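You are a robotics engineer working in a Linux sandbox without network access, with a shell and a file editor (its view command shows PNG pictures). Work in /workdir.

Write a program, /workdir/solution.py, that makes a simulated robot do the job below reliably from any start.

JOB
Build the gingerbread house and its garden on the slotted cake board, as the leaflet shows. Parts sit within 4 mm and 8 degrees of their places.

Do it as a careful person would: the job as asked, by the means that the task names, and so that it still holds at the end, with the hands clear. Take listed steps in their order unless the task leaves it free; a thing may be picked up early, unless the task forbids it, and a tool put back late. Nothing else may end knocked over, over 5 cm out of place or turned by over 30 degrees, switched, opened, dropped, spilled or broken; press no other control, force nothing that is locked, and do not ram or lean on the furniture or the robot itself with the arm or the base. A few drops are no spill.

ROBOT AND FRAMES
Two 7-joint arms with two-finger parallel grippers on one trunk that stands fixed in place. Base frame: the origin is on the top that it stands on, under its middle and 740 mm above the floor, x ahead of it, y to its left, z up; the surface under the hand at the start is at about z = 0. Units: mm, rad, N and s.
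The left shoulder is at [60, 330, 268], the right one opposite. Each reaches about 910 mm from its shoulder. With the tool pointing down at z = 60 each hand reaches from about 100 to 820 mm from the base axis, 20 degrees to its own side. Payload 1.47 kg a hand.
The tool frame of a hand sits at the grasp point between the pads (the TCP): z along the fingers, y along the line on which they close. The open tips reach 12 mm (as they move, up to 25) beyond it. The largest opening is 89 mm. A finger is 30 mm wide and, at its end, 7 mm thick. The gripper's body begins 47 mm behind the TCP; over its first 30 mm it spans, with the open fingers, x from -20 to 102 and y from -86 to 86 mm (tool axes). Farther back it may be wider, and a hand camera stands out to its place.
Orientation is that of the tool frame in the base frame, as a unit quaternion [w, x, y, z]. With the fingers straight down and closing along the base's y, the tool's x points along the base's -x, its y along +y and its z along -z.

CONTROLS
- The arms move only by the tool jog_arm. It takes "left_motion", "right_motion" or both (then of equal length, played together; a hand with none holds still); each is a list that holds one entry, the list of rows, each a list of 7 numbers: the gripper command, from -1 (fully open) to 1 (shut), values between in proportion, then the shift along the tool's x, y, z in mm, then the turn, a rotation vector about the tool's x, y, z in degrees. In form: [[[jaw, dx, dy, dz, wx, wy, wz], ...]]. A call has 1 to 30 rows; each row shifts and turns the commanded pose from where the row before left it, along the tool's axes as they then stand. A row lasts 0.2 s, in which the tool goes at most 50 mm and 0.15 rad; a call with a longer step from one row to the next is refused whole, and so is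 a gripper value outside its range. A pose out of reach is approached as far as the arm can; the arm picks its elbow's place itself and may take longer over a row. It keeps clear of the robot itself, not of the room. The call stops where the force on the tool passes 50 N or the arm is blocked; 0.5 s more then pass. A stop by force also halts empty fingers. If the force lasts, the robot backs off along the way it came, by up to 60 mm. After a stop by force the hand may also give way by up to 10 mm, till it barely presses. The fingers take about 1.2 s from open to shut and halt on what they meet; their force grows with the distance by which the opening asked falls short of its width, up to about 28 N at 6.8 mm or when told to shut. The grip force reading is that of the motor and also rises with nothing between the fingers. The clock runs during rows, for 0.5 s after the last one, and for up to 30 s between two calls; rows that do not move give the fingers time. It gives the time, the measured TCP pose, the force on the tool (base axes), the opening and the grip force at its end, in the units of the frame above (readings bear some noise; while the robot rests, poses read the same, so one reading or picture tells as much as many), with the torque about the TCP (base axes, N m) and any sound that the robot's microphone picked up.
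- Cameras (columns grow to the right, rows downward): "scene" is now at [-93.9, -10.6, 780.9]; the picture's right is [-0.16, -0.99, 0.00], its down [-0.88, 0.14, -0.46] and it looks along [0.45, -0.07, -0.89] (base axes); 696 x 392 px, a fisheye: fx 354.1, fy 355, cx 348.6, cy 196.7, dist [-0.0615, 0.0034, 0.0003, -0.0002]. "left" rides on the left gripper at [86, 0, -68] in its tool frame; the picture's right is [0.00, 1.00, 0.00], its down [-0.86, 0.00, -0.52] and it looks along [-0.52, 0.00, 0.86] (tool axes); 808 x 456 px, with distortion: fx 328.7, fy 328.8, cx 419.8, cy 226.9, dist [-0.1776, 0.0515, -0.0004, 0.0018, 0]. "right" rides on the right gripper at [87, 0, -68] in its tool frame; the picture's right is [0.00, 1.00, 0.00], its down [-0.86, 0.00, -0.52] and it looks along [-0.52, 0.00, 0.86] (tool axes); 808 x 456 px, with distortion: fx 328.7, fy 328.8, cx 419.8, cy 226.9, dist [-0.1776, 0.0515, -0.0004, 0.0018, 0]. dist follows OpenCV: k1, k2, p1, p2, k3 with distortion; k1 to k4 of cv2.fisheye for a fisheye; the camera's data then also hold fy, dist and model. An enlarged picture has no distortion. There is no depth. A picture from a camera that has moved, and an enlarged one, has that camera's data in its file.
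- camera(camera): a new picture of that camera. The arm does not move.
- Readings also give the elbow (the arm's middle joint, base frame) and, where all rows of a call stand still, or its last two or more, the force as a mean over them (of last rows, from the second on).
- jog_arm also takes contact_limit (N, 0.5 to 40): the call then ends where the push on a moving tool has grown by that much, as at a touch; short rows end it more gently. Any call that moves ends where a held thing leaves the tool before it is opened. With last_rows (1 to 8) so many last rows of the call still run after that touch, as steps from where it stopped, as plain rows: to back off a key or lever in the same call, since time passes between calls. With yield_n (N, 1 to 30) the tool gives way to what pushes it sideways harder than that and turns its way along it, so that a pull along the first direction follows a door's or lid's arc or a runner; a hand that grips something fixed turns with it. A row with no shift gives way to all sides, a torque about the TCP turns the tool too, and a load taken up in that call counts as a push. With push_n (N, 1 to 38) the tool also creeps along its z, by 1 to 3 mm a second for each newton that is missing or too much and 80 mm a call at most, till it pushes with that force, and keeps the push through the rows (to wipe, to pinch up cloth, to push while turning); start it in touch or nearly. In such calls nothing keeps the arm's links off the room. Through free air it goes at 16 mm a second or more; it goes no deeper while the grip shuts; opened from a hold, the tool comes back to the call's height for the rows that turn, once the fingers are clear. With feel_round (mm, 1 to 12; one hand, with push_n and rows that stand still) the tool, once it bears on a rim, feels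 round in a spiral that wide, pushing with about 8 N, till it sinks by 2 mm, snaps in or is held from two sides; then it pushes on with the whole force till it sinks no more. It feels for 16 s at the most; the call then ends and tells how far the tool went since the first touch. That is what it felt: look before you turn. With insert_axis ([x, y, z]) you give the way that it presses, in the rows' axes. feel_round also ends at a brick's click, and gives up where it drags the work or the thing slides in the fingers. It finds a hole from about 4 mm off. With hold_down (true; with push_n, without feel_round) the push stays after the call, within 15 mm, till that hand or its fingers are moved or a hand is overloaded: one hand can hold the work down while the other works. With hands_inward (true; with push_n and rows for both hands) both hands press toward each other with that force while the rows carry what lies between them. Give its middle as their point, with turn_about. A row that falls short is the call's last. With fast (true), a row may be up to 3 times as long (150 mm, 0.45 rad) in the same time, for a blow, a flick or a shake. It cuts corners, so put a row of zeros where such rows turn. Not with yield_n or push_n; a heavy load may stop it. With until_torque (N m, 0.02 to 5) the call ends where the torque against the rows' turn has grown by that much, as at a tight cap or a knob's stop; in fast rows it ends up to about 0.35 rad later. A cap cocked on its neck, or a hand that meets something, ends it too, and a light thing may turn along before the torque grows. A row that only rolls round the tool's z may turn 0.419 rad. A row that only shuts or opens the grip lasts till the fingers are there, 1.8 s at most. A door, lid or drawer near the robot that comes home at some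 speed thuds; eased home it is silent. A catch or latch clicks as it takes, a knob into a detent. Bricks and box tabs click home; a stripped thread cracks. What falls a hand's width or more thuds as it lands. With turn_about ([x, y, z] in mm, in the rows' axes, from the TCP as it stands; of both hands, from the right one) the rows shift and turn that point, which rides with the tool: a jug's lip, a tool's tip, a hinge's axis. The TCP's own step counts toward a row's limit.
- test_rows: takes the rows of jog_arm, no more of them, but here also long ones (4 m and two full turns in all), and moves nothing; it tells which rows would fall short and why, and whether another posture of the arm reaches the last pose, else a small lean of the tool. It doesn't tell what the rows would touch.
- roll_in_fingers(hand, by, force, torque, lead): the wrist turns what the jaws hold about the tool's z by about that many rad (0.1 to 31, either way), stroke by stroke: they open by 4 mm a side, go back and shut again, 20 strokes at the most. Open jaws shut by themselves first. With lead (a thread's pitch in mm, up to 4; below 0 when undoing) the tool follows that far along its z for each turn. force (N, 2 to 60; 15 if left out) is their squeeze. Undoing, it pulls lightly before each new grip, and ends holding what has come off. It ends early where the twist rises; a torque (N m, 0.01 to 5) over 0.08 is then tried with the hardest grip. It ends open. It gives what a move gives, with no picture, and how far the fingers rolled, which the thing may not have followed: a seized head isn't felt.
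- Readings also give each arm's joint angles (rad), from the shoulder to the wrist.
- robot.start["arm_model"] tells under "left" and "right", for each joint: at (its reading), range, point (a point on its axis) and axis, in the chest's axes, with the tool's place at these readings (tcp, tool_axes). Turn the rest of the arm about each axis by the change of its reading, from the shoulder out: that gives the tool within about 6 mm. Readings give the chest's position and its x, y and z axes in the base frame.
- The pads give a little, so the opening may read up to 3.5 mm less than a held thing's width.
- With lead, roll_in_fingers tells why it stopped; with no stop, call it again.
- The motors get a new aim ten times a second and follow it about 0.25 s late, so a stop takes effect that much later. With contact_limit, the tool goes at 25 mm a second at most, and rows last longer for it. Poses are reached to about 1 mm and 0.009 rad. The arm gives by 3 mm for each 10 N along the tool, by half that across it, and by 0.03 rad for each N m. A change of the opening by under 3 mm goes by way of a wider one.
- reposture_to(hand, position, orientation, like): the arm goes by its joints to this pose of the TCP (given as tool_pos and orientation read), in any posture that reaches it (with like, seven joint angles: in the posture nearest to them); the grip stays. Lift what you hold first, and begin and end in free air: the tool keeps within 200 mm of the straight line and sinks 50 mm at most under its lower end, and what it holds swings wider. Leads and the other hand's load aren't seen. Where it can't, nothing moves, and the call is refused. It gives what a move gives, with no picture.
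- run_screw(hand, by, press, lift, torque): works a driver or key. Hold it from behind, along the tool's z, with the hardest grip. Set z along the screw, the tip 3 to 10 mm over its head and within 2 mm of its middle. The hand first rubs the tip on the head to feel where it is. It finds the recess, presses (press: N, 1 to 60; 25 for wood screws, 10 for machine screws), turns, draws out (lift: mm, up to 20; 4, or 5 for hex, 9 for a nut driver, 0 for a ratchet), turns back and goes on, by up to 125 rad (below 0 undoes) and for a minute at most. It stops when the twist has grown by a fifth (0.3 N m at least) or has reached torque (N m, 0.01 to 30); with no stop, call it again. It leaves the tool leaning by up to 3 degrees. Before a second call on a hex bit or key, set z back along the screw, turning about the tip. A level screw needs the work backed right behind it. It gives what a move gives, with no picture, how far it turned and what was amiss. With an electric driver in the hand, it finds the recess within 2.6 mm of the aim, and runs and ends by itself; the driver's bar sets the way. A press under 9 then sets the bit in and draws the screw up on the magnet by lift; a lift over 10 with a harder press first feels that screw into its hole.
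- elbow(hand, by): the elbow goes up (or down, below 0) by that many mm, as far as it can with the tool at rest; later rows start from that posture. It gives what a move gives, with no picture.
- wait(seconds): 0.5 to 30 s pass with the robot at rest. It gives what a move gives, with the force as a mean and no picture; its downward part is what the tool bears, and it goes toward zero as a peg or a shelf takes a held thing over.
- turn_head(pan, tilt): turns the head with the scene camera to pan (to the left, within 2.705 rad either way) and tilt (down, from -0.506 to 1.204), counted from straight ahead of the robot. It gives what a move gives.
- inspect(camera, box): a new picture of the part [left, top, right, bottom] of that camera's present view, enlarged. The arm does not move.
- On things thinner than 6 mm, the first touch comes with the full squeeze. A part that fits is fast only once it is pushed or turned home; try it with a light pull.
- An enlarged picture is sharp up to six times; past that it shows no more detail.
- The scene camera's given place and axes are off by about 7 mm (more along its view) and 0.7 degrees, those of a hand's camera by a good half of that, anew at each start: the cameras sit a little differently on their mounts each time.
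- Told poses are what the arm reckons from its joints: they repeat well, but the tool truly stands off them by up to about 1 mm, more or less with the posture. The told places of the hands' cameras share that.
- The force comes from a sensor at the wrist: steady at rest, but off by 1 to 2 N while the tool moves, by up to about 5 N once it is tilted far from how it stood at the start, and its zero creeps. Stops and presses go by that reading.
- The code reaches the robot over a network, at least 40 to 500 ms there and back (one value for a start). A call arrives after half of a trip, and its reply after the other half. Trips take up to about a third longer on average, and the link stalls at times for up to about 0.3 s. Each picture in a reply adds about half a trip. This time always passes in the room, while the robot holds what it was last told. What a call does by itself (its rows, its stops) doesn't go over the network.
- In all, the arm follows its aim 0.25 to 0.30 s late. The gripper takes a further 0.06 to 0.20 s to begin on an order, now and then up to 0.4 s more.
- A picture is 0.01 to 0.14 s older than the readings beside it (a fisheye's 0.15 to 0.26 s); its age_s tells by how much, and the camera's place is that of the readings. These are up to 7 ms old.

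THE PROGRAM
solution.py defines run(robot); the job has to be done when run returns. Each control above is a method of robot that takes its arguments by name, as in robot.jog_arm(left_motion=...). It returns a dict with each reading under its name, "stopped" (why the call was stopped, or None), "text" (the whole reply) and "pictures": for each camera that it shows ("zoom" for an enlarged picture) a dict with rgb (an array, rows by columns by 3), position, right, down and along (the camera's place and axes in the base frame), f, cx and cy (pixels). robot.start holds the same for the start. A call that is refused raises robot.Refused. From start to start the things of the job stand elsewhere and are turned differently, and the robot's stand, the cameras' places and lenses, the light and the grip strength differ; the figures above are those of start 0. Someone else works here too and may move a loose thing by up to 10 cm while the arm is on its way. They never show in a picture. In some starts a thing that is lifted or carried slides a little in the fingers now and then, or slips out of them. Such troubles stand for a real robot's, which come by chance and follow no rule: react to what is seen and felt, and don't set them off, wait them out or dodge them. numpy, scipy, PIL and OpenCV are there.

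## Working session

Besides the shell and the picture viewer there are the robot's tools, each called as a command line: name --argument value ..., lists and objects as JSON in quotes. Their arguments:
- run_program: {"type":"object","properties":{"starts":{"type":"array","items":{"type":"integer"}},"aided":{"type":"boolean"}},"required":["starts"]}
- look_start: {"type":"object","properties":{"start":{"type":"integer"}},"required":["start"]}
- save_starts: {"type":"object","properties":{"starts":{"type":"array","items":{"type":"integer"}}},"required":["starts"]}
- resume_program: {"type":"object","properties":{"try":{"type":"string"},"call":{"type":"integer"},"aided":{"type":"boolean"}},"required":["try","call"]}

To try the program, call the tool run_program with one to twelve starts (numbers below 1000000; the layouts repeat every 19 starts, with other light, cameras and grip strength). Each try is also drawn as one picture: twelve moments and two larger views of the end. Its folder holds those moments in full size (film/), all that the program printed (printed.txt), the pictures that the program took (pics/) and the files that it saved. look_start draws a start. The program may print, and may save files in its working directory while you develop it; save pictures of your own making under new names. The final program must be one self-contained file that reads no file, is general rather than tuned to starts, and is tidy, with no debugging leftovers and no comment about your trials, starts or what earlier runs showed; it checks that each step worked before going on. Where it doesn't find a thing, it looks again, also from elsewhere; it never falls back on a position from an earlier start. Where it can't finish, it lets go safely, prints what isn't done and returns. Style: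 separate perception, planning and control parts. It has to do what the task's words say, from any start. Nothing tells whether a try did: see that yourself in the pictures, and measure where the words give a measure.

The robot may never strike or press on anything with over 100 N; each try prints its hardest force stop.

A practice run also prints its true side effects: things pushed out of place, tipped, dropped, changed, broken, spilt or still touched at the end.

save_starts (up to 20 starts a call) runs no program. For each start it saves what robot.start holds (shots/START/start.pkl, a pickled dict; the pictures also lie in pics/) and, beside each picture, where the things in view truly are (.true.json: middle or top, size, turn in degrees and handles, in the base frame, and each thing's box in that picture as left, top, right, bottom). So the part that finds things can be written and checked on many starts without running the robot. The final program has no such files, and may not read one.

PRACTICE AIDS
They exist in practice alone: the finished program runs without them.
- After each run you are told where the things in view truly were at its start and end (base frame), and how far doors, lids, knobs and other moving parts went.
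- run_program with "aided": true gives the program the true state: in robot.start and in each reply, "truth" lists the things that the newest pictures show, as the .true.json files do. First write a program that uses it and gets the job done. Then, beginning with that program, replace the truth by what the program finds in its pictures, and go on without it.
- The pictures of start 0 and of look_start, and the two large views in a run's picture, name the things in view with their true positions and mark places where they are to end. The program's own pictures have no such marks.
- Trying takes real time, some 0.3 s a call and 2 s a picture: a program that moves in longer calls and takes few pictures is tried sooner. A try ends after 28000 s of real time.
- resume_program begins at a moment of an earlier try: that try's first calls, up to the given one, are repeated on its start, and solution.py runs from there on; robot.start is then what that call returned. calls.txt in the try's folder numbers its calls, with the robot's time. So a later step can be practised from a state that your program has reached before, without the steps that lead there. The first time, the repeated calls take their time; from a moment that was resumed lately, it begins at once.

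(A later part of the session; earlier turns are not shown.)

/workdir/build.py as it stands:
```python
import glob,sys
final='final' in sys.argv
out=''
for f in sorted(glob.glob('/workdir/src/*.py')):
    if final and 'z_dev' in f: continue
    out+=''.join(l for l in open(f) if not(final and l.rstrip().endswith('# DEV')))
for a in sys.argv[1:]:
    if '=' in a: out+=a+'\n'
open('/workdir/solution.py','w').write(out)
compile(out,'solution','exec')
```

resume_program --try "048_start313" --call 313 --aided true

```text
start 313: the program ran to its end; ended at 542 s after 41 calls; force stops 0; side effects: none; picture: runs/055_start313/film.png
truly, at the start (base frame, mm): slotted cake board middle [497.0, -34.0, 12.0], turned 86.0 degrees; gingerbread door gable middle [435.0, -335.0, 56.0], turned 90.0 degrees; gingerbread window gable middle [390.0, -335.0, 56.0], turned 90.0 degrees; gingerbread side wall middle [480.0, -391.0, 34.0], turned 90.0 degrees; gingerbread roof panel middle [581.0, -391.0, 15.0], turned 90.0 degrees; gingerbread tree foot middle [435.0, 205.0, 35.0], turned 90.0 degrees; gingerbread tree top middle [390.0, 205.0, 43.0], turned 90.0 degrees; gingerbread fence middle [480.0, 201.0, 23.0], turned 90.0 degrees; gingerbread side wall middle [480.0, -279.0, 34.0], turned 90.0 degrees; gingerbread roof panel middle [581.0, -279.0, 15.0], turned 90.0 degrees; gingerbread tree foot middle [435.0, 305.0, 35.0], turned 90.0 degrees; gingerbread tree top middle [390.0, 305.0, 43.0], turned 90.0 degrees; gingerbread fence middle [480.0, 309.0, 23.0], turned 90.0 degrees; gingerbread door middle [525.0, 205.0, 28.0], turned 90.0 degrees; gingerbread heart middle [525.0, 305.0, 27.0], turned 90.0 degrees; peppermint stick middle [573.0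, 255.0, 17.0], turned 180.0 degrees
truly, at the end (base frame, mm): slotted cake board middle [497.0, -34.0, 12.0], turned 86.0 degrees; gingerbread door gable middle [494.0, -33.0, 65.0], turned -94.0 degrees; gingerbread window gable middle [400.0, -26.0, 64.0], turned -94.0 degrees; gingerbread roof panel middle [444.0, -69.0, 101.0], turned 86.0 degrees; gingerbread tree foot middle [437.0, 205.0, 35.0], turned 90.0 degrees; gingerbread tree top middle [392.0, 205.0, 43.0], turned 90.0 degrees; gingerbread fence middle [482.0, 201.0, 23.0], turned 90.0 degrees; gingerbread side wall middle [444.0, -81.0, 42.0], turned -4.0 degrees; gingerbread roof panel middle [449.0, 10.0, 101.0], turned 86.0 degrees; gingerbread tree foot middle [437.0, 305.0, 35.0], turned 90.0 degrees; gingerbread tree top middle [392.0, 305.0, 43.0], turned 90.0 degrees; gingerbread fence middle [482.0, 309.0, 23.0], turned 90.0 degrees; gingerbread door middle [524.0, -11.0, 36.0], turned -159.0 degrees; gingerbread heart middle [535.0, -107.0, 35.0], turned 86.0 degrees; peppermint stick middle [447.0, -30.0, 126.0], turned 86.0 degrees; red gumdrop middle [660.0, 449.0, 10.0], turned 104.0 degrees
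DROPPED at 1.00 [446.04 -30.53 154.84]
RETRY dropped
stock#44 [ -0.29  -0.12 -27.95   0.09   1.08 179.74] agree [(0.89, 94), (0.94, 146)] truth-est [-0.4  0.4 -0.9] yaw 0.4 tilt 90 [446.37 -30.43 126.89] [ 0.7  -0.13 -0.32]
placed#49 [ 0.08 -0.25 -0.26  0.01  0.03  0.1 ] agree [(0.91, 144), (0.9, 146), (0.89, 85)] truth-est [-0.2  0.3 -0.2] yaw -0.0 tilt 90 [447.18 -30.33 126.24] [   0.05   -0.01 -179.9 ]
The house and its garden are built.
```

```bash
cd /workdir; python3 build.py final; cp solution.py final_v56.py; cp -r src src_v56; awk 'length>120' solution.py | wc -l; diff final_v46.py final_v56.py
```

```text
0
657a658,669
> def find_knob(views, scenery, near):
>     """Where, around a place, the views agree on the red of a roof panel's knob that is not accounted for."""
>     places = np.vstack([level_grid(z, near[:2], (280, 280)).reshape(-1, 3) for z in np.arange(15, 140, MAP_STEP)])
>     votes = np.zeros(len(places))
>     for view in views:
>         size = KNOB_RADIUS * view.scale(near)
>         known = cv2.GaussianBlur(Drawing(view, scenery).mask(paint="red").astype(np.float32), (0, 0), size / 4)
>         red = cv2.GaussianBlur(likeness(view.rgb, "red") * (known < 0.05), (0, 0), size / 1.5)
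>         votes += np.sqrt(view.lookup(red, view.project(places)))
>     return places[votes.argmax()]
> 
> 
811,812c823,824
<     def locate_part(self, part, views):
<         """Finds a part again: where it was, or around there. Gives whether it is seen."""
---
>     def locate_part(self, part, views, seat):
>         """Finds a part again: where it was, around there, or dropped into its seat. Gives whether it is seen."""
815c827,831
<         guesses = [part.pose] + find_part(part, views, self.bodies(part), places)
---
>         guesses = [part.pose] + find_part(part, views, self.bodies(part), places) + [seat]
>         if part.name == "roof panel":  # it may have dropped onto the house, or lean on something
>             knob = flat(*find_knob(views, self.bodies(part), part.middle), yaw_of(self.board.pose))
>             guesses += [knob @ pose(turn=(slope, 0, 0)) @ flat(z=-8, yaw=yaw)
>                         for yaw in range(0, 180, 15) for slope in (PITCH, -PITCH, 0)]
1495c1511,1512
<             found = scene.locate_part(part, views)
---
>             anchor, on_anchor = seat_of(scene, step)
>             found = scene.locate_part(part, views, anchor.pose @ on_anchor)
```

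run_program --starts '[314,315,316,317,318]'

```text
start 314: the program ran to its end; ended at 871 s after 629 calls; force stops 0; side effects: none; picture: runs/056_start314/film.png
truly, at the start (base frame, mm): slotted cake board middle [580.0, -25.0, 12.0], turned 91.0 degrees; gingerbread door gable middle [481.0, -304.0, 56.0], turned 90.0 degrees; gingerbread window gable middle [436.0, -304.0, 56.0], turned 90.0 degrees; gingerbread side wall middle [526.0, -360.0, 34.0], turned 90.0 degrees; gingerbread roof panel middle [627.0, -359.0, 15.0], turned 90.0 degrees; gingerbread tree foot middle [485.0, 205.0, 35.0], turned 90.0 degrees; gingerbread tree top middle [440.0, 205.0, 43.0], turned 90.0 degrees; gingerbread fence middle [530.0, 201.0, 23.0], turned 90.0 degrees; gingerbread side wall middle [526.0, -248.0, 34.0], turned 90.0 degrees; gingerbread roof panel middle [627.0, -247.0, 15.0], turned 90.0 degrees; gingerbread tree foot middle [485.0, 305.0, 35.0], turned 90.0 degrees; gingerbread tree top middle [440.0, 305.0, 43.0], turned 90.0 degrees; gingerbread fence middle [530.0, 309.0, 23.0], turned 90.0 degrees; gingerbread door middle [575.0, 205.0, 28.0], turned 90.0 degrees; gingerbread heart middle [575.0, 305.0, 27.0], turned 90.0 degrees; peppermint stick middle [623.0, 255.0, 17.0], turned 0.0 degrees
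truly, at the end (base frame, mm): slotted cake board middle [580.0, -25.0, 12.0], turned 91.0 degrees; gingerbread door gable middle [576.0, -25.0, 64.0], turned 91.0 degrees; gingerbread window gable middle [483.0, -27.0, 64.0], turned 91.0 degrees; gingerbread roof panel middle [530.0, -66.0, 101.0], turned 91.0 degrees; gingerbread tree foot middle [567.0, -133.0, 43.0], turned 91.0 degrees; gingerbread tree top middle [567.0, -133.0, 63.0], turned -178.0 degrees; gingerbread fence middle [677.0, -117.0, 31.0], turned 91.0 degrees; gingerbread side wall middle [531.0, -77.0, 42.0], turned 2.0 degrees; gingerbread roof panel middle [528.0, 14.0, 101.0], turned 91.0 degrees; gingerbread tree foot middle [597.0, 84.0, 43.0], turned 91.0 degrees; gingerbread tree top middle [597.0, 83.0, 63.0], turned -179.0 degrees; gingerbread fence middle [673.0, 72.0, 31.0], turned 91.0 degrees; gingerbread door middle [605.0, 1.0, 36.0], turned -154.0 degrees; gingerbread heart middle [624.0, -94.0, 35.0], turned 91.0 degrees; peppermint stick middle [530.0, -26.0, 126.0], turned -89.0 degrees; red gumdrop middle [643.0, -50.0, 22.0], turned -17.0 degrees
The house and its garden are built.

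start 315: the program ran to its end; ended at 851 s after 614 calls; force stops 0; side effects: none; picture: runs/056_start315/film.png
truly, at the start (base frame, mm): slotted cake board middle [538.0, 1.0, 12.0], turned 89.0 degrees; gingerbread door gable middle [470.0, -285.0, 56.0], turned 91.0 degrees; gingerbread window gable middle [425.0, -286.0, 56.0], turned 91.0 degrees; gingerbread side wall middle [516.0, -341.0, 34.0], turned 91.0 degrees; gingerbread roof panel middle [617.0, -338.0, 15.0], turned 91.0 degrees; gingerbread tree foot middle [485.0, 255.0, 35.0], turned 90.0 degrees; gingerbread tree top middle [440.0, 255.0, 43.0], turned 90.0 degrees; gingerbread fence middle [530.0, 251.0, 23.0], turned 90.0 degrees; gingerbread side wall middle [514.0, -229.0, 34.0], turned 91.0 degrees; gingerbread roof panel middle [615.0, -226.0, 15.0], turned 91.0 degrees; gingerbread tree foot middle [485.0, 355.0, 35.0], turned 90.0 degrees; gingerbread tree top middle [440.0, 355.0, 43.0], turned 90.0 degrees; gingerbread fence middle [530.0, 359.0, 23.0], turned 90.0 degrees; gingerbread door middle [575.0, 255.0, 28.0], turned 90.0 degrees; gingerbread heart middle [575.0, 355.0, 27.0], turned 90.0 degrees; peppermint stick middle [623.0, 305.0, 17.0], turned 0.0 degrees
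truly, at the end (base frame, mm): slotted cake board middle [538.0, 1.0, 12.0], turned 89.0 degrees; gingerbread door gable middle [535.0, 1.0, 64.0], turned 89.0 degrees; gingerbread window gable middle [442.0, 2.0, 64.0], turned 89.0 degrees; gingerbread roof panel middle [488.0, -38.0, 101.0], turned 89.0 degrees; gingerbread tree foot middle [522.0, -107.0, 43.0], turned 90.0 degrees; gingerbread tree top middle [522.0, -106.0, 63.0], turned -180.0 degrees; gingerbread fence middle [633.0, -94.0, 31.0], turned 90.0 degrees; gingerbread side wall middle [488.0, -50.0, 42.0], turned 0.0 degrees; gingerbread roof panel middle [488.0, 41.0, 101.0], turned 89.0 degrees; gingerbread tree foot middle [560.0, 109.0, 43.0], turned -91.0 degrees; gingerbread tree top middle [560.0, 109.0, 63.0], turned -2.0 degrees; gingerbread fence middle [635.0, 94.0, 31.0], turned -91.0 degrees; gingerbread door middle [565.0, 26.0, 36.0], turned -156.0 degrees; gingerbread heart middle [580.0, -69.0, 35.0], turned -90.0 degrees; peppermint stick middle [488.0, 2.0, 126.0], turned 89.0 degrees; red gumdrop middle [601.0, -26.0, 22.0], turned 49.0 degrees
The house and its garden are built.

start 316: the program ran to its end; ended at 1088 s after 651 calls; force stops 0; side effects: none; picture: runs/056_start316/film.png
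truly, at the start (base frame, mm): slotted cake board middle [551.0, 72.0, 12.0], turned 88.0 degrees; gingerbread door gable middle [487.0, -221.0, 56.0], turned 90.0 degrees; gingerbread window gable middle [442.0, -221.0, 56.0], turned 90.0 degrees; gingerbread side wall middle [532.0, -277.0, 34.0], turned 90.0 degrees; gingerbread roof panel middle [633.0, -278.0, 15.0], turned 90.0 degrees; gingerbread tree foot middle [485.0, 305.0, 35.0], turned 90.0 degrees; gingerbread tree top middle [440.0, 305.0, 43.0], turned 90.0 degrees; gingerbread fence middle [530.0, 301.0, 23.0], turned 90.0 degrees; gingerbread side wall middle [532.0, -165.0, 34.0], turned 90.0 degrees; gingerbread roof panel middle [633.0, -166.0, 15.0], turned 90.0 degrees; gingerbread tree foot middle [485.0, 405.0, 35.0], turned 90.0 degrees; gingerbread tree top middle [440.0, 405.0, 43.0], turned 90.0 degrees; gingerbread fence middle [530.0, 409.0, 23.0], turned 90.0 degrees; gingerbread door middle [575.0, 305.0, 28.0], turned 90.0 degrees; gingerbread heart middle [575.0, 405.0, 27.0], turned 90.0 degrees; peppermint stick middle [623.0, 355.0, 17.0], turned 0.0 degrees
truly, at the end (base frame, mm): slotted cake board middle [551.0, 72.0, 12.0], turned 88.0 degrees; gingerbread door gable middle [548.0, 72.0, 64.0], turned 88.0 degrees; gingerbread window gable middle [455.0, 76.0, 64.0], turned 88.0 degrees; gingerbread roof panel middle [501.0, 34.0, 101.0], turned 88.0 degrees; gingerbread tree foot middle [532.0, -35.0, 43.0], turned 88.0 degrees; gingerbread tree top middle [533.0, -35.0, 63.0], turned 178.0 degrees; gingerbread fence middle [643.0, -26.0, 31.0], turned 88.0 degrees; gingerbread side wall middle [500.0, 23.0, 42.0], turned -2.0 degrees; gingerbread roof panel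 middle [502.0, 114.0, 101.0], turned 88.0 degrees; gingerbread tree foot middle [576.0, 179.0, 43.0], turned -92.0 degrees; gingerbread tree top middle [576.0, 179.0, 63.0], turned -3.0 degrees; gingerbread fence middle [651.0, 163.0, 31.0], turned -92.0 degrees; gingerbread door middle [579.0, 96.0, 36.0], turned -157.0 degrees; gingerbread heart middle [592.0, 0.0, 35.0], turned -92.0 degrees; peppermint stick middle [501.0, 74.0, 126.0], turned 88.0 degrees; red gumdrop middle [614.0, 44.0, 22.0], turned 25.0 degrees
The house and its garden are built.

start 317: the program ran to its end; ended at 941 s after 641 calls; force stops 0; side effects: none; picture: runs/056_start317/film.png
truly, at the start (base frame, mm): slotted cake board middle [493.0, 10.0, 12.0], turned 87.0 degrees; gingerbread door gable middle [430.0, -274.0, 56.0], turned 89.0 degrees; gingerbread window gable middle [385.0, -274.0, 56.0], turned 89.0 degrees; gingerbread side wall middle [474.0, -331.0, 34.0], turned 89.0 degrees; gingerbread roof panel middle [575.0, -332.0, 15.0], turned 89.0 degrees; gingerbread tree foot middle [443.0, 246.0, 35.0], turned 90.0 degrees; gingerbread tree top middle [398.0, 246.0, 43.0], turned 90.0 degrees; gingerbread fence middle [488.0, 241.0, 23.0], turned 90.0 degrees; gingerbread side wall middle [476.0, -219.0, 34.0], turned 89.0 degrees; gingerbread roof panel middle [577.0, -220.0, 15.0], turned 89.0 degrees; gingerbread tree foot middle [443.0, 346.0, 35.0], turned 90.0 degrees; gingerbread tree top middle [398.0, 346.0, 43.0], turned 90.0 degrees; gingerbread fence middle [488.0, 349.0, 23.0], turned 90.0 degrees; gingerbread door middle [533.0, 245.0, 28.0], turned 90.0 degrees; gingerbread heart middle [533.0, 345.0, 27.0], turned 90.0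 degrees; peppermint stick middle [581.0, 295.0, 17.0], turned 0.0 degrees
truly, at the end (base frame, mm): slotted cake board middle [493.0, 10.0, 12.0], turned 87.0 degrees; gingerbread door gable middle [490.0, 11.0, 64.0], turned 87.0 degrees; gingerbread window gable middle [397.0, 15.0, 64.0], turned 88.0 degrees; gingerbread roof panel middle [442.0, -27.0, 101.0], turned 88.0 degrees; gingerbread tree foot middle [474.0, -97.0, 43.0], turned 88.0 degrees; gingerbread tree top middle [474.0, -97.0, 63.0], turned 179.0 degrees; gingerbread fence middle [585.0, -88.0, 31.0], turned 87.0 degrees; gingerbread side wall middle [442.0, -39.0, 42.0], turned -2.0 degrees; gingerbread roof panel middle [445.0, 52.0, 101.0], turned 88.0 degrees; gingerbread tree foot middle [518.0, 118.0, 43.0], turned -93.0 degrees; gingerbread tree top middle [518.0, 118.0, 63.0], turned -3.0 degrees; gingerbread fence middle [594.0, 100.0, 31.0], turned -93.0 degrees; gingerbread door middle [521.0, 34.0, 36.0], turned -158.0 degrees; gingerbread heart middle [533.0, -62.0, 35.0], turned -93.0 degrees; peppermint stick middle [444.0, 13.0, 126.0], turned -92.0 degrees; red gumdrop middle [555.0, -19.0, 22.0], turned 53.0 degrees
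The house and its garden are built.

start 318: the program ran to its end; ended at 1093 s after 682 calls; force stops 0; side effects: none; picture: runs/056_start318/film.png
truly, at the start (base frame, mm): slotted cake board middle [568.0, -52.0, 12.0], turned 90.0 degrees; gingerbread door gable middle [485.0, -335.0, 56.0], turned 90.0 degrees; gingerbread window gable middle [440.0, -335.0, 56.0], turned 90.0 degrees; gingerbread side wall middle [530.0, -391.0, 34.0], turned 90.0 degrees; gingerbread roof panel middle [631.0, -391.0, 15.0], turned 90.0 degrees; gingerbread tree foot middle [485.0, 205.0, 35.0], turned 90.0 degrees; gingerbread tree top middle [440.0, 205.0, 43.0], turned 90.0 degrees; gingerbread fence middle [530.0, 201.0, 23.0], turned 90.0 degrees; gingerbread side wall middle [530.0, -279.0, 34.0], turned 90.0 degrees; gingerbread roof panel middle [631.0, -279.0, 15.0], turned 90.0 degrees; gingerbread tree foot middle [485.0, 305.0, 35.0], turned 90.0 degrees; gingerbread tree top middle [440.0, 305.0, 43.0], turned 90.0 degrees; gingerbread fence middle [530.0, 309.0, 23.0], turned 90.0 degrees; gingerbread door middle [575.0, 205.0, 28.0], turned 90.0 degrees; gingerbread heart middle [575.0, 305.0, 27.0], turned 90.0 degrees; peppermint stick middle [623.0, 255.0, 17.0], turned 1.0 degrees
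truly, at the end (base frame, mm): slotted cake board middle [568.0, -52.0, 12.0], turned 90.0 degrees; gingerbread door gable middle [565.0, -52.0, 64.0], turned -90.0 degrees; gingerbread window gable middle [472.0, -52.0, 64.0], turned -90.0 degrees; gingerbread roof panel middle [519.0, -92.0, 101.0], turned 90.0 degrees; gingerbread tree foot middle [554.0, -160.0, 43.0], turned 90.0 degrees; gingerbread tree top middle [553.0, -160.0, 63.0], turned -179.0 degrees; gingerbread fence middle [664.0, -146.0, 31.0], turned 90.0 degrees; gingerbread side wall middle [519.0, -103.0, 42.0], turned 0.0 degrees; gingerbread roof panel middle [518.0, -12.0, 101.0], turned 90.0 degrees; gingerbread tree foot middle [589.0, 56.0, 43.0], turned -90.0 degrees; gingerbread tree top middle [589.0, 56.0, 63.0], turned 179.0 degrees; gingerbread fence middle [665.0, 42.0, 31.0], turned 90.0 degrees; gingerbread door middle [595.0, -27.0, 36.0], turned -155.0 degrees; gingerbread heart middle [612.0, -122.0, 35.0], turned 90.0 degrees; peppermint stick middle [519.0, -52.0, 126.0], turned 91.0 degrees; red gumdrop middle [631.0, -78.0, 22.0], turned -6.0 degrees
The house and its garden are built.
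```

```bash
cd /workdir && cmp final_v56.py solution.py && echo same && cat t31.py && python3 t31.py 056; for r in runs/056*; do echo $r $(grep -c camera $r/calls.txt) $(grep -c inspect $r/calls.txt); done
```

```text
same
import glob,os,sys,cv2,numpy as np,json
rows=[]
for r in sorted(sum((glob.glob(f'runs/{p}*') for p in sys.argv[1:]),[])):
    fs=sorted(glob.glob(r+'/pics/*.png'),key=lambda f:int(os.path.basename(f).split('_')[0]))
    hand=[f for f in fs if 'left' in f or 'right' in f][-1]
    k=fs.index(hand)
    a=cv2.imread(hand); z=cv2.imread(fs[k+2])
    a=cv2.resize(a[40:400,210:630],(420,360),interpolation=cv2.INTER_CUBIC)
    z=cv2.resize(z[:,110:-110],(round((z.shape[1]-220)*360/z.shape[0]),360),interpolation=cv2.INTER_AREA)
    t=np.hstack([a,z]); t=cv2.resize(t,(880,360))
    cv2.putText(t,r[5:],(5,18),0,0.6,(255,255,255),2); rows.append(t)
if len(rows)%2: rows.append(rows[0]*0)
cv2.imwrite('v/s.png',np.vstack([np.hstack(rows[i:i+2]) for i in range(0,len(rows),2)]))
runs/056_start314 100 132
runs/056_start315 104 136
runs/056_start316 103 135
runs/056_start317 100 132
runs/056_start318 102 134
```

View /workdir/v/s.png

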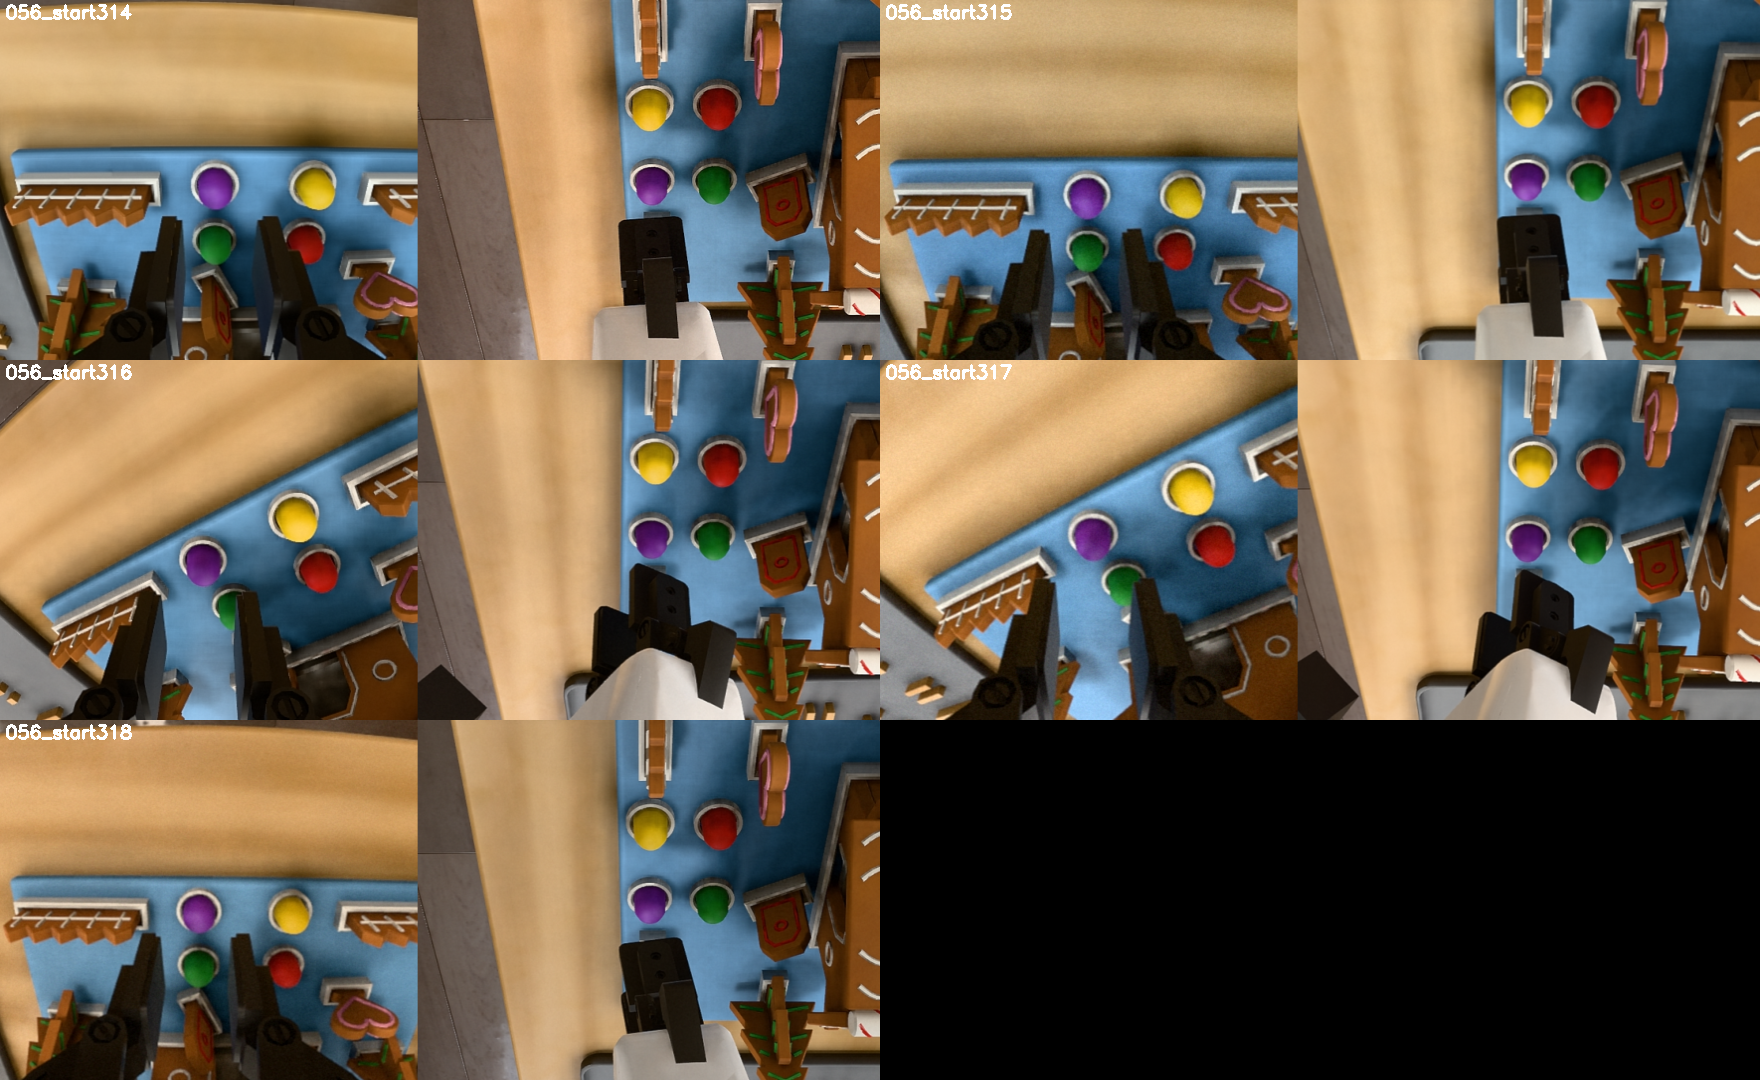

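run_program --starts '[319,320,321,322,323]'

```text
start 319: the program ran to its end; ended at 865 s after 632 calls; force stops 0; side effects: none; picture: runs/057_start319/film.png
truly, at the start (base frame, mm): slotted cake board middle [508.0, 12.0, 12.0], turned 86.0 degrees; gingerbread door gable middle [417.0, -275.0, 56.0], turned 87.0 degrees; gingerbread window gable middle [372.0, -272.0, 56.0], turned 87.0 degrees; gingerbread side wall middle [459.0, -333.0, 34.0], turned 87.0 degrees; gingerbread roof panel middle [560.0, -337.0, 15.0], turned 87.0 degrees; gingerbread tree foot middle [435.0, 255.0, 35.0], turned 90.0 degrees; gingerbread tree top middle [390.0, 255.0, 43.0], turned 90.0 degrees; gingerbread fence middle [480.0, 251.0, 23.0], turned 90.0 degrees; gingerbread side wall middle [464.0, -221.0, 34.0], turned 87.0 degrees; gingerbread roof panel middle [565.0, -226.0, 15.0], turned 87.0 degrees; gingerbread tree foot middle [435.0, 355.0, 35.0], turned 90.0 degrees; gingerbread tree top middle [390.0, 355.0, 43.0], turned 90.0 degrees; gingerbread fence middle [480.0, 359.0, 23.0], turned 90.0 degrees; gingerbread door middle [525.0, 255.0, 28.0], turned 90.0 degrees; gingerbread heart middle [525.0, 355.0, 27.0], turned 90.0 degrees; peppermint stick middle [573.0, 305.0, 17.0], turned 180.0 degrees
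truly, at the end (base frame, mm): slotted cake board middle [508.0, 12.0, 12.0], turned 86.0 degrees; gingerbread door gable middle [504.0, 12.0, 64.0], turned 86.0 degrees; gingerbread window gable middle [411.0, 19.0, 64.0], turned 86.0 degrees; gingerbread roof panel middle [456.0, -24.0, 101.0], turned 86.0 degrees; gingerbread tree foot middle [485.0, -94.0, 43.0], turned 86.0 degrees; gingerbread tree top middle [485.0, -94.0, 63.0], turned 176.0 degrees; gingerbread fence middle [596.0, -88.0, 31.0], turned 86.0 degrees; gingerbread side wall middle [454.0, -36.0, 42.0], turned -4.0 degrees; gingerbread roof panel middle [461.0, 55.0, 101.0], turned 86.0 degrees; gingerbread tree foot middle [535.0, 118.0, 43.0], turned -94.0 degrees; gingerbread tree top middle [535.0, 118.0, 63.0], turned -4.0 degrees; gingerbread fence middle [610.0, 99.0, 31.0], turned -94.0 degrees; gingerbread door middle [536.0, 35.0, 36.0], turned -159.0 degrees; gingerbread heart middle [546.0, -61.0, 35.0], turned -94.0 degrees; peppermint stick middle [458.0, 15.0, 126.0], turned 86.0 degrees; red gumdrop middle [569.0, -19.0, 22.0], turned 93.0 degrees
The house and its garden are built.

start 320: the program ran to its end; ended at 946 s after 763 calls; force stops 0; side effects: none; picture: runs/057_start320/film.png
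truly, at the start (base frame, mm): slotted cake board middle [514.0, 16.0, 12.0], turned 95.0 degrees; gingerbread door gable middle [431.0, -273.0, 56.0], turned 91.0 degrees; gingerbread window gable middle [386.0, -274.0, 56.0], turned 91.0 degrees; gingerbread side wall middle [477.0, -328.0, 34.0], turned 91.0 degrees; gingerbread roof panel middle [578.0, -327.0, 15.0], turned 91.0 degrees; gingerbread tree foot middle [435.0, 255.0, 35.0], turned 90.0 degrees; gingerbread tree top middle [390.0, 255.0, 43.0], turned 90.0 degrees; gingerbread fence middle [480.0, 251.0, 23.0], turned 90.0 degrees; gingerbread side wall middle [475.0, -216.0, 34.0], turned 91.0 degrees; gingerbread roof panel middle [576.0, -215.0, 15.0], turned 91.0 degrees; gingerbread tree foot middle [435.0, 355.0, 35.0], turned 90.0 degrees; gingerbread tree top middle [390.0, 355.0, 43.0], turned 90.0 degrees; gingerbread fence middle [480.0, 359.0, 23.0], turned 90.0 degrees; gingerbread door middle [525.0, 255.0, 28.0], turned 90.0 degrees; gingerbread heart middle [525.0, 355.0, 27.0], turned 90.0 degrees; peppermint stick middle [573.0, 305.0, 17.0], turned 1.0 degrees
truly, at the end (base frame, mm): slotted cake board middle [514.0, 16.0, 12.0], turned 95.0 degrees; gingerbread door gable middle [511.0, 16.0, 64.0], turned 95.0 degrees; gingerbread window gable middle [418.0, 9.0, 64.0], turned 95.0 degrees; gingerbread roof panel middle [467.0, -27.0, 101.0], turned 95.0 degrees; gingerbread tree foot middle [508.0, -92.0, 43.0], turned 95.0 degrees; gingerbread tree top middle [508.0, -92.0, 63.0], turned -175.0 degrees; gingerbread fence middle [618.0, -70.0, 31.0], turned 95.0 degrees; gingerbread side wall middle [469.0, -39.0, 42.0], turned 5.0 degrees; gingerbread roof panel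 middle [461.0, 52.0, 101.0], turned 95.0 degrees; gingerbread tree foot middle [526.0, 126.0, 43.0], turned -86.0 degrees; gingerbread tree top middle [526.0, 126.0, 63.0], turned 4.0 degrees; gingerbread fence middle [603.0, 118.0, 31.0], turned -86.0 degrees; gingerbread door middle [538.0, 44.0, 36.0], turned -150.0 degrees; gingerbread heart middle [563.0, -50.0, 35.0], turned -86.0 degrees; peppermint stick middle [464.0, 13.0, 126.0], turned -85.0 degrees; red gumdrop middle [579.0, -4.0, 22.0], turned 7.0 degrees
The house and its garden are built.

start 321: the program ran to its end; ended at 1024 s after 644 calls; force stops 0; side effects: none; picture: runs/057_start321/film.png
truly, at the start (base frame, mm): slotted cake board middle [455.0, -77.0, 12.0], turned 92.0 degrees; gingerbread door gable middle [379.0, -358.0, 56.0], turned 90.0 degrees; gingerbread window gable middle [334.0, -358.0, 56.0], turned 90.0 degrees; gingerbread side wall middle [424.0, -414.0, 34.0], turned 90.0 degrees; gingerbread roof panel middle [525.0, -414.0, 15.0], turned 90.0 degrees; gingerbread tree foot middle [385.0, 155.0, 35.0], turned 90.0 degrees; gingerbread tree top middle [340.0, 155.0, 43.0], turned 90.0 degrees; gingerbread fence middle [430.0, 151.0, 23.0], turned 90.0 degrees; gingerbread side wall middle [424.0, -302.0, 34.0], turned 90.0 degrees; gingerbread roof panel middle [525.0, -302.0, 15.0], turned 90.0 degrees; gingerbread tree foot middle [385.0, 255.0, 35.0], turned 90.0 degrees; gingerbread tree top middle [340.0, 255.0, 43.0], turned 90.0 degrees; gingerbread fence middle [430.0, 259.0, 23.0], turned 90.0 degrees; gingerbread door middle [475.0, 155.0, 28.0], turned 90.0 degrees; gingerbread heart middle [475.0, 255.0, 27.0], turned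 90.0 degrees; peppermint stick middle [523.0, 205.0, 17.0], turned 1.0 degrees
truly, at the end (base frame, mm): slotted cake board middle [455.0, -77.0, 12.0], turned 92.0 degrees; gingerbread door gable middle [452.0, -78.0, 64.0], turned -88.0 degrees; gingerbread window gable middle [359.0, -81.0, 64.0], turned -88.0 degrees; gingerbread roof panel middle [406.0, -119.0, 101.0], turned 92.0 degrees; gingerbread tree foot middle [445.0, -186.0, 43.0], turned 92.0 degrees; gingerbread tree top middle [444.0, -186.0, 63.0], turned -177.0 degrees; gingerbread fence middle [555.0, -167.0, 31.0], turned 92.0 degrees; gingerbread side wall middle [408.0, -130.0, 42.0], turned 2.0 degrees; gingerbread roof panel middle [404.0, -40.0, 101.0], turned 92.0 degrees; gingerbread tree foot middle [471.0, 31.0, 43.0], turned 92.0 degrees; gingerbread tree top middle [471.0, 31.0, 63.0], turned -178.0 degrees; gingerbread fence middle [547.0, 20.0, 31.0], turned 93.0 degrees; gingerbread door middle [480.0, -51.0, 36.0], turned -153.0 degrees; gingerbread heart middle [501.0, -146.0, 35.0], turned 92.0 degrees; peppermint stick middle [405.0, -79.0, 126.0], turned 92.0 degrees; red gumdrop middle [519.0, -100.0, 22.0], turned 163.0 degrees
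The house and its garden are built.

start 322: the program ran to its end; ended at 827 s after 589 calls; force stops 0; side effects: none; picture: runs/057_start322/film.png
truly, at the start (base frame, mm): slotted cake board middle [532.0, -32.0, 12.0], turned 90.0 degrees; gingerbread door gable middle [427.0, -348.0, 56.0], turned 93.0 degrees; gingerbread window gable middle [382.0, -350.0, 56.0], turned 93.0 degrees; gingerbread side wall middle [475.0, -401.0, 34.0], turned 93.0 degrees; gingerbread roof panel middle [575.0, -396.0, 15.0], turned 93.0 degrees; gingerbread tree foot middle [442.0, 201.0, 35.0], turned 90.0 degrees; gingerbread tree top middle [397.0, 201.0, 43.0], turned 90.0 degrees; gingerbread fence middle [487.0, 197.0, 23.0], turned 90.0 degrees; gingerbread side wall middle [468.0, -289.0, 34.0], turned 93.0 degrees; gingerbread roof panel middle [569.0, -284.0, 15.0], turned 93.0 degrees; gingerbread tree foot middle [442.0, 301.0, 35.0], turned 90.0 degrees; gingerbread tree top middle [397.0, 301.0, 43.0], turned 90.0 degrees; gingerbread fence middle [487.0, 305.0, 23.0], turned 90.0 degrees; gingerbread door middle [532.0, 200.0, 28.0], turned 90.0 degrees; gingerbread heart middle [532.0, 300.0, 27.0], turned 90.0 degrees; peppermint stick middle [580.0, 250.0, 17.0], turned 0.0 degrees
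truly, at the end (base frame, mm): slotted cake board middle [532.0, -32.0, 12.0], turned 90.0 degrees; gingerbread door gable middle [529.0, -32.0, 64.0], turned -90.0 degrees; gingerbread window gable middle [436.0, -33.0, 64.0], turned -90.0 degrees; gingerbread roof panel middle [483.0, -72.0, 101.0], turned 90.0 degrees; gingerbread tree foot middle [518.0, -140.0, 43.0], turned 90.0 degrees; gingerbread tree top middle [518.0, -140.0, 63.0], turned -180.0 degrees; gingerbread fence middle [629.0, -125.0, 31.0], turned 91.0 degrees; gingerbread side wall middle [483.0, -84.0, 42.0], turned 0.0 degrees; gingerbread roof panel middle [482.0, 7.0, 101.0], turned 90.0 degrees; gingerbread tree foot middle [552.0, 76.0, 43.0], turned 90.0 degrees; gingerbread tree top middle [552.0, 76.0, 63.0], turned -180.0 degrees; gingerbread fence middle [627.0, 63.0, 31.0], turned 91.0 degrees; gingerbread door middle [558.0, -6.0, 36.0], turned -154.0 degrees; gingerbread heart middle [576.0, -101.0, 35.0], turned 91.0 degrees; peppermint stick middle [483.0, -32.0, 126.0], turned 90.0 degrees; red gumdrop middle [596.0, -57.0, 22.0], turned -33.0 degrees
The house and its garden are built.

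start 323: the program ran to its end; ended at 1035 s after 604 calls; force stops 0; side effects: none; picture: runs/057_start323/film.png
truly, at the start (base frame, mm): slotted cake board middle [496.0, 48.0, 12.0], turned 93.0 degrees; gingerbread door gable middle [435.0, -235.0, 56.0], turned 90.0 degrees; gingerbread window gable middle [390.0, -235.0, 56.0], turned 90.0 degrees; gingerbread side wall middle [480.0, -291.0, 34.0], turned 90.0 degrees; gingerbread roof panel middle [581.0, -291.0, 15.0], turned 90.0 degrees; gingerbread tree foot middle [435.0, 305.0, 35.0], turned 90.0 degrees; gingerbread tree top middle [390.0, 305.0, 43.0], turned 90.0 degrees; gingerbread fence middle [480.0, 301.0, 23.0], turned 90.0 degrees; gingerbread side wall middle [480.0, -179.0, 34.0], turned 90.0 degrees; gingerbread roof panel middle [581.0, -179.0, 15.0], turned 90.0 degrees; gingerbread tree foot middle [435.0, 405.0, 35.0], turned 90.0 degrees; gingerbread tree top middle [390.0, 405.0, 43.0], turned 90.0 degrees; gingerbread fence middle [480.0, 409.0, 23.0], turned 90.0 degrees; gingerbread door middle [525.0, 305.0, 28.0], turned 90.0 degrees; gingerbread heart middle [525.0, 405.0, 27.0], turned 90.0 degrees; peppermint stick middle [573.0, 355.0, 17.0], turned 0.0 degrees
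truly, at the end (base frame, mm): slotted cake board middle [496.0, 48.0, 12.0], turned 93.0 degrees; gingerbread door gable middle [493.0, 48.0, 64.0], turned 93.0 degrees; gingerbread window gable middle [400.0, 43.0, 64.0], turned 93.0 degrees; gingerbread roof panel middle [449.0, 6.0, 101.0], turned 93.0 degrees; gingerbread tree foot middle [488.0, -60.0, 43.0], turned 93.0 degrees; gingerbread tree top middle [488.0, -61.0, 63.0], turned -176.0 degrees; gingerbread fence middle [598.0, -39.0, 31.0], turned 94.0 degrees; gingerbread side wall middle [450.0, -6.0, 42.0], turned 3.0 degrees; gingerbread roof panel middle [445.0, 85.0, 101.0], turned 93.0 degrees; gingerbread tree foot middle [510.0, 157.0, 43.0], turned -86.0 degrees; gingerbread tree top middle [510.0, 157.0, 63.0], turned 3.0 degrees; gingerbread fence middle [587.0, 148.0, 31.0], turned -87.0 degrees; gingerbread door middle [521.0, 75.0, 36.0], turned -151.0 degrees; gingerbread heart middle [544.0, -19.0, 35.0], turned -86.0 degrees; peppermint stick middle [446.0, 45.0, 126.0], turned 93.0 degrees; red gumdrop middle [561.0, 26.0, 22.0], turned 144.0 degrees
The house and its garden are built.
```

```bash
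cd /workdir && python3 t31.py 057; for r in runs/05[67]*; do echo $r $(grep -c camera $r/calls.txt) $(grep -c inspect $r/calls.txt) $(wc -l < $r/calls.txt); cat $r/printed.txt | head -5; done; head -30 runs/057_start320/calls.txt | cut -c1-200; ls runs/057_start320 runs/057_start320/film
```

```text
runs/056_start314 100 132 629
The house and its garden are built.
runs/056_start315 104 136 614
The house and its garden are built.
runs/056_start316 103 135 651
The house and its garden are built.
runs/056_start317 100 132 641
The house and its garden are built.
runs/056_start318 102 134 682
The house and its garden are built.
runs/057_start319 100 132 632
The house and its garden are built.
runs/057_start320 103 133 763
The house and its garden are built.
runs/057_start321 102 133 644
The house and its garden are built.
runs/057_start322 100 132 589
The house and its garden are built.
runs/057_start323 100 132 604
The house and its garden are built.
1 1.4 s turn_head
2 1.4 s camera
3 2.8 s jog_arm
4 3.8 s jog_arm
5 10.2 s jog_arm
6 12.2 s jog_arm
7 12.2 s camera
8 12.4 s inspect
9 17.4 s jog_arm
10 18.6 s jog_arm
11 21.8 s reposture_to
12 23.0 s jog_arm
13 28.0 s jog_arm
14 28.1 s camera
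15 28.3 s inspect
16 31.1 s jog_arm
17 34.1 s jog_arm
18 34.2 s camera
19 34.3 s camera
20 34.5 s inspect
21 34.6 s inspect
22 34.7 s inspect
23 34.8 s inspect
24 41.1 s inspect
25 41.2 s inspect
26 41.4 s inspect
27 42.3 s inspect
28 42.5 s inspect
29 42.5 s inspect
30 43.5 s inspect
runs/057_start320:
calls.txt
film
film.png
pics
printed.txt
solution.py

runs/057_start320/film:
00_0s.png
01_34s.png
02_72s.png
03_106s.png
04_152s.png
05_215s.png
06_297s.png
07_415s.png
08_590s.png
09_690s.png
10_810s.png
11_946s.png
```

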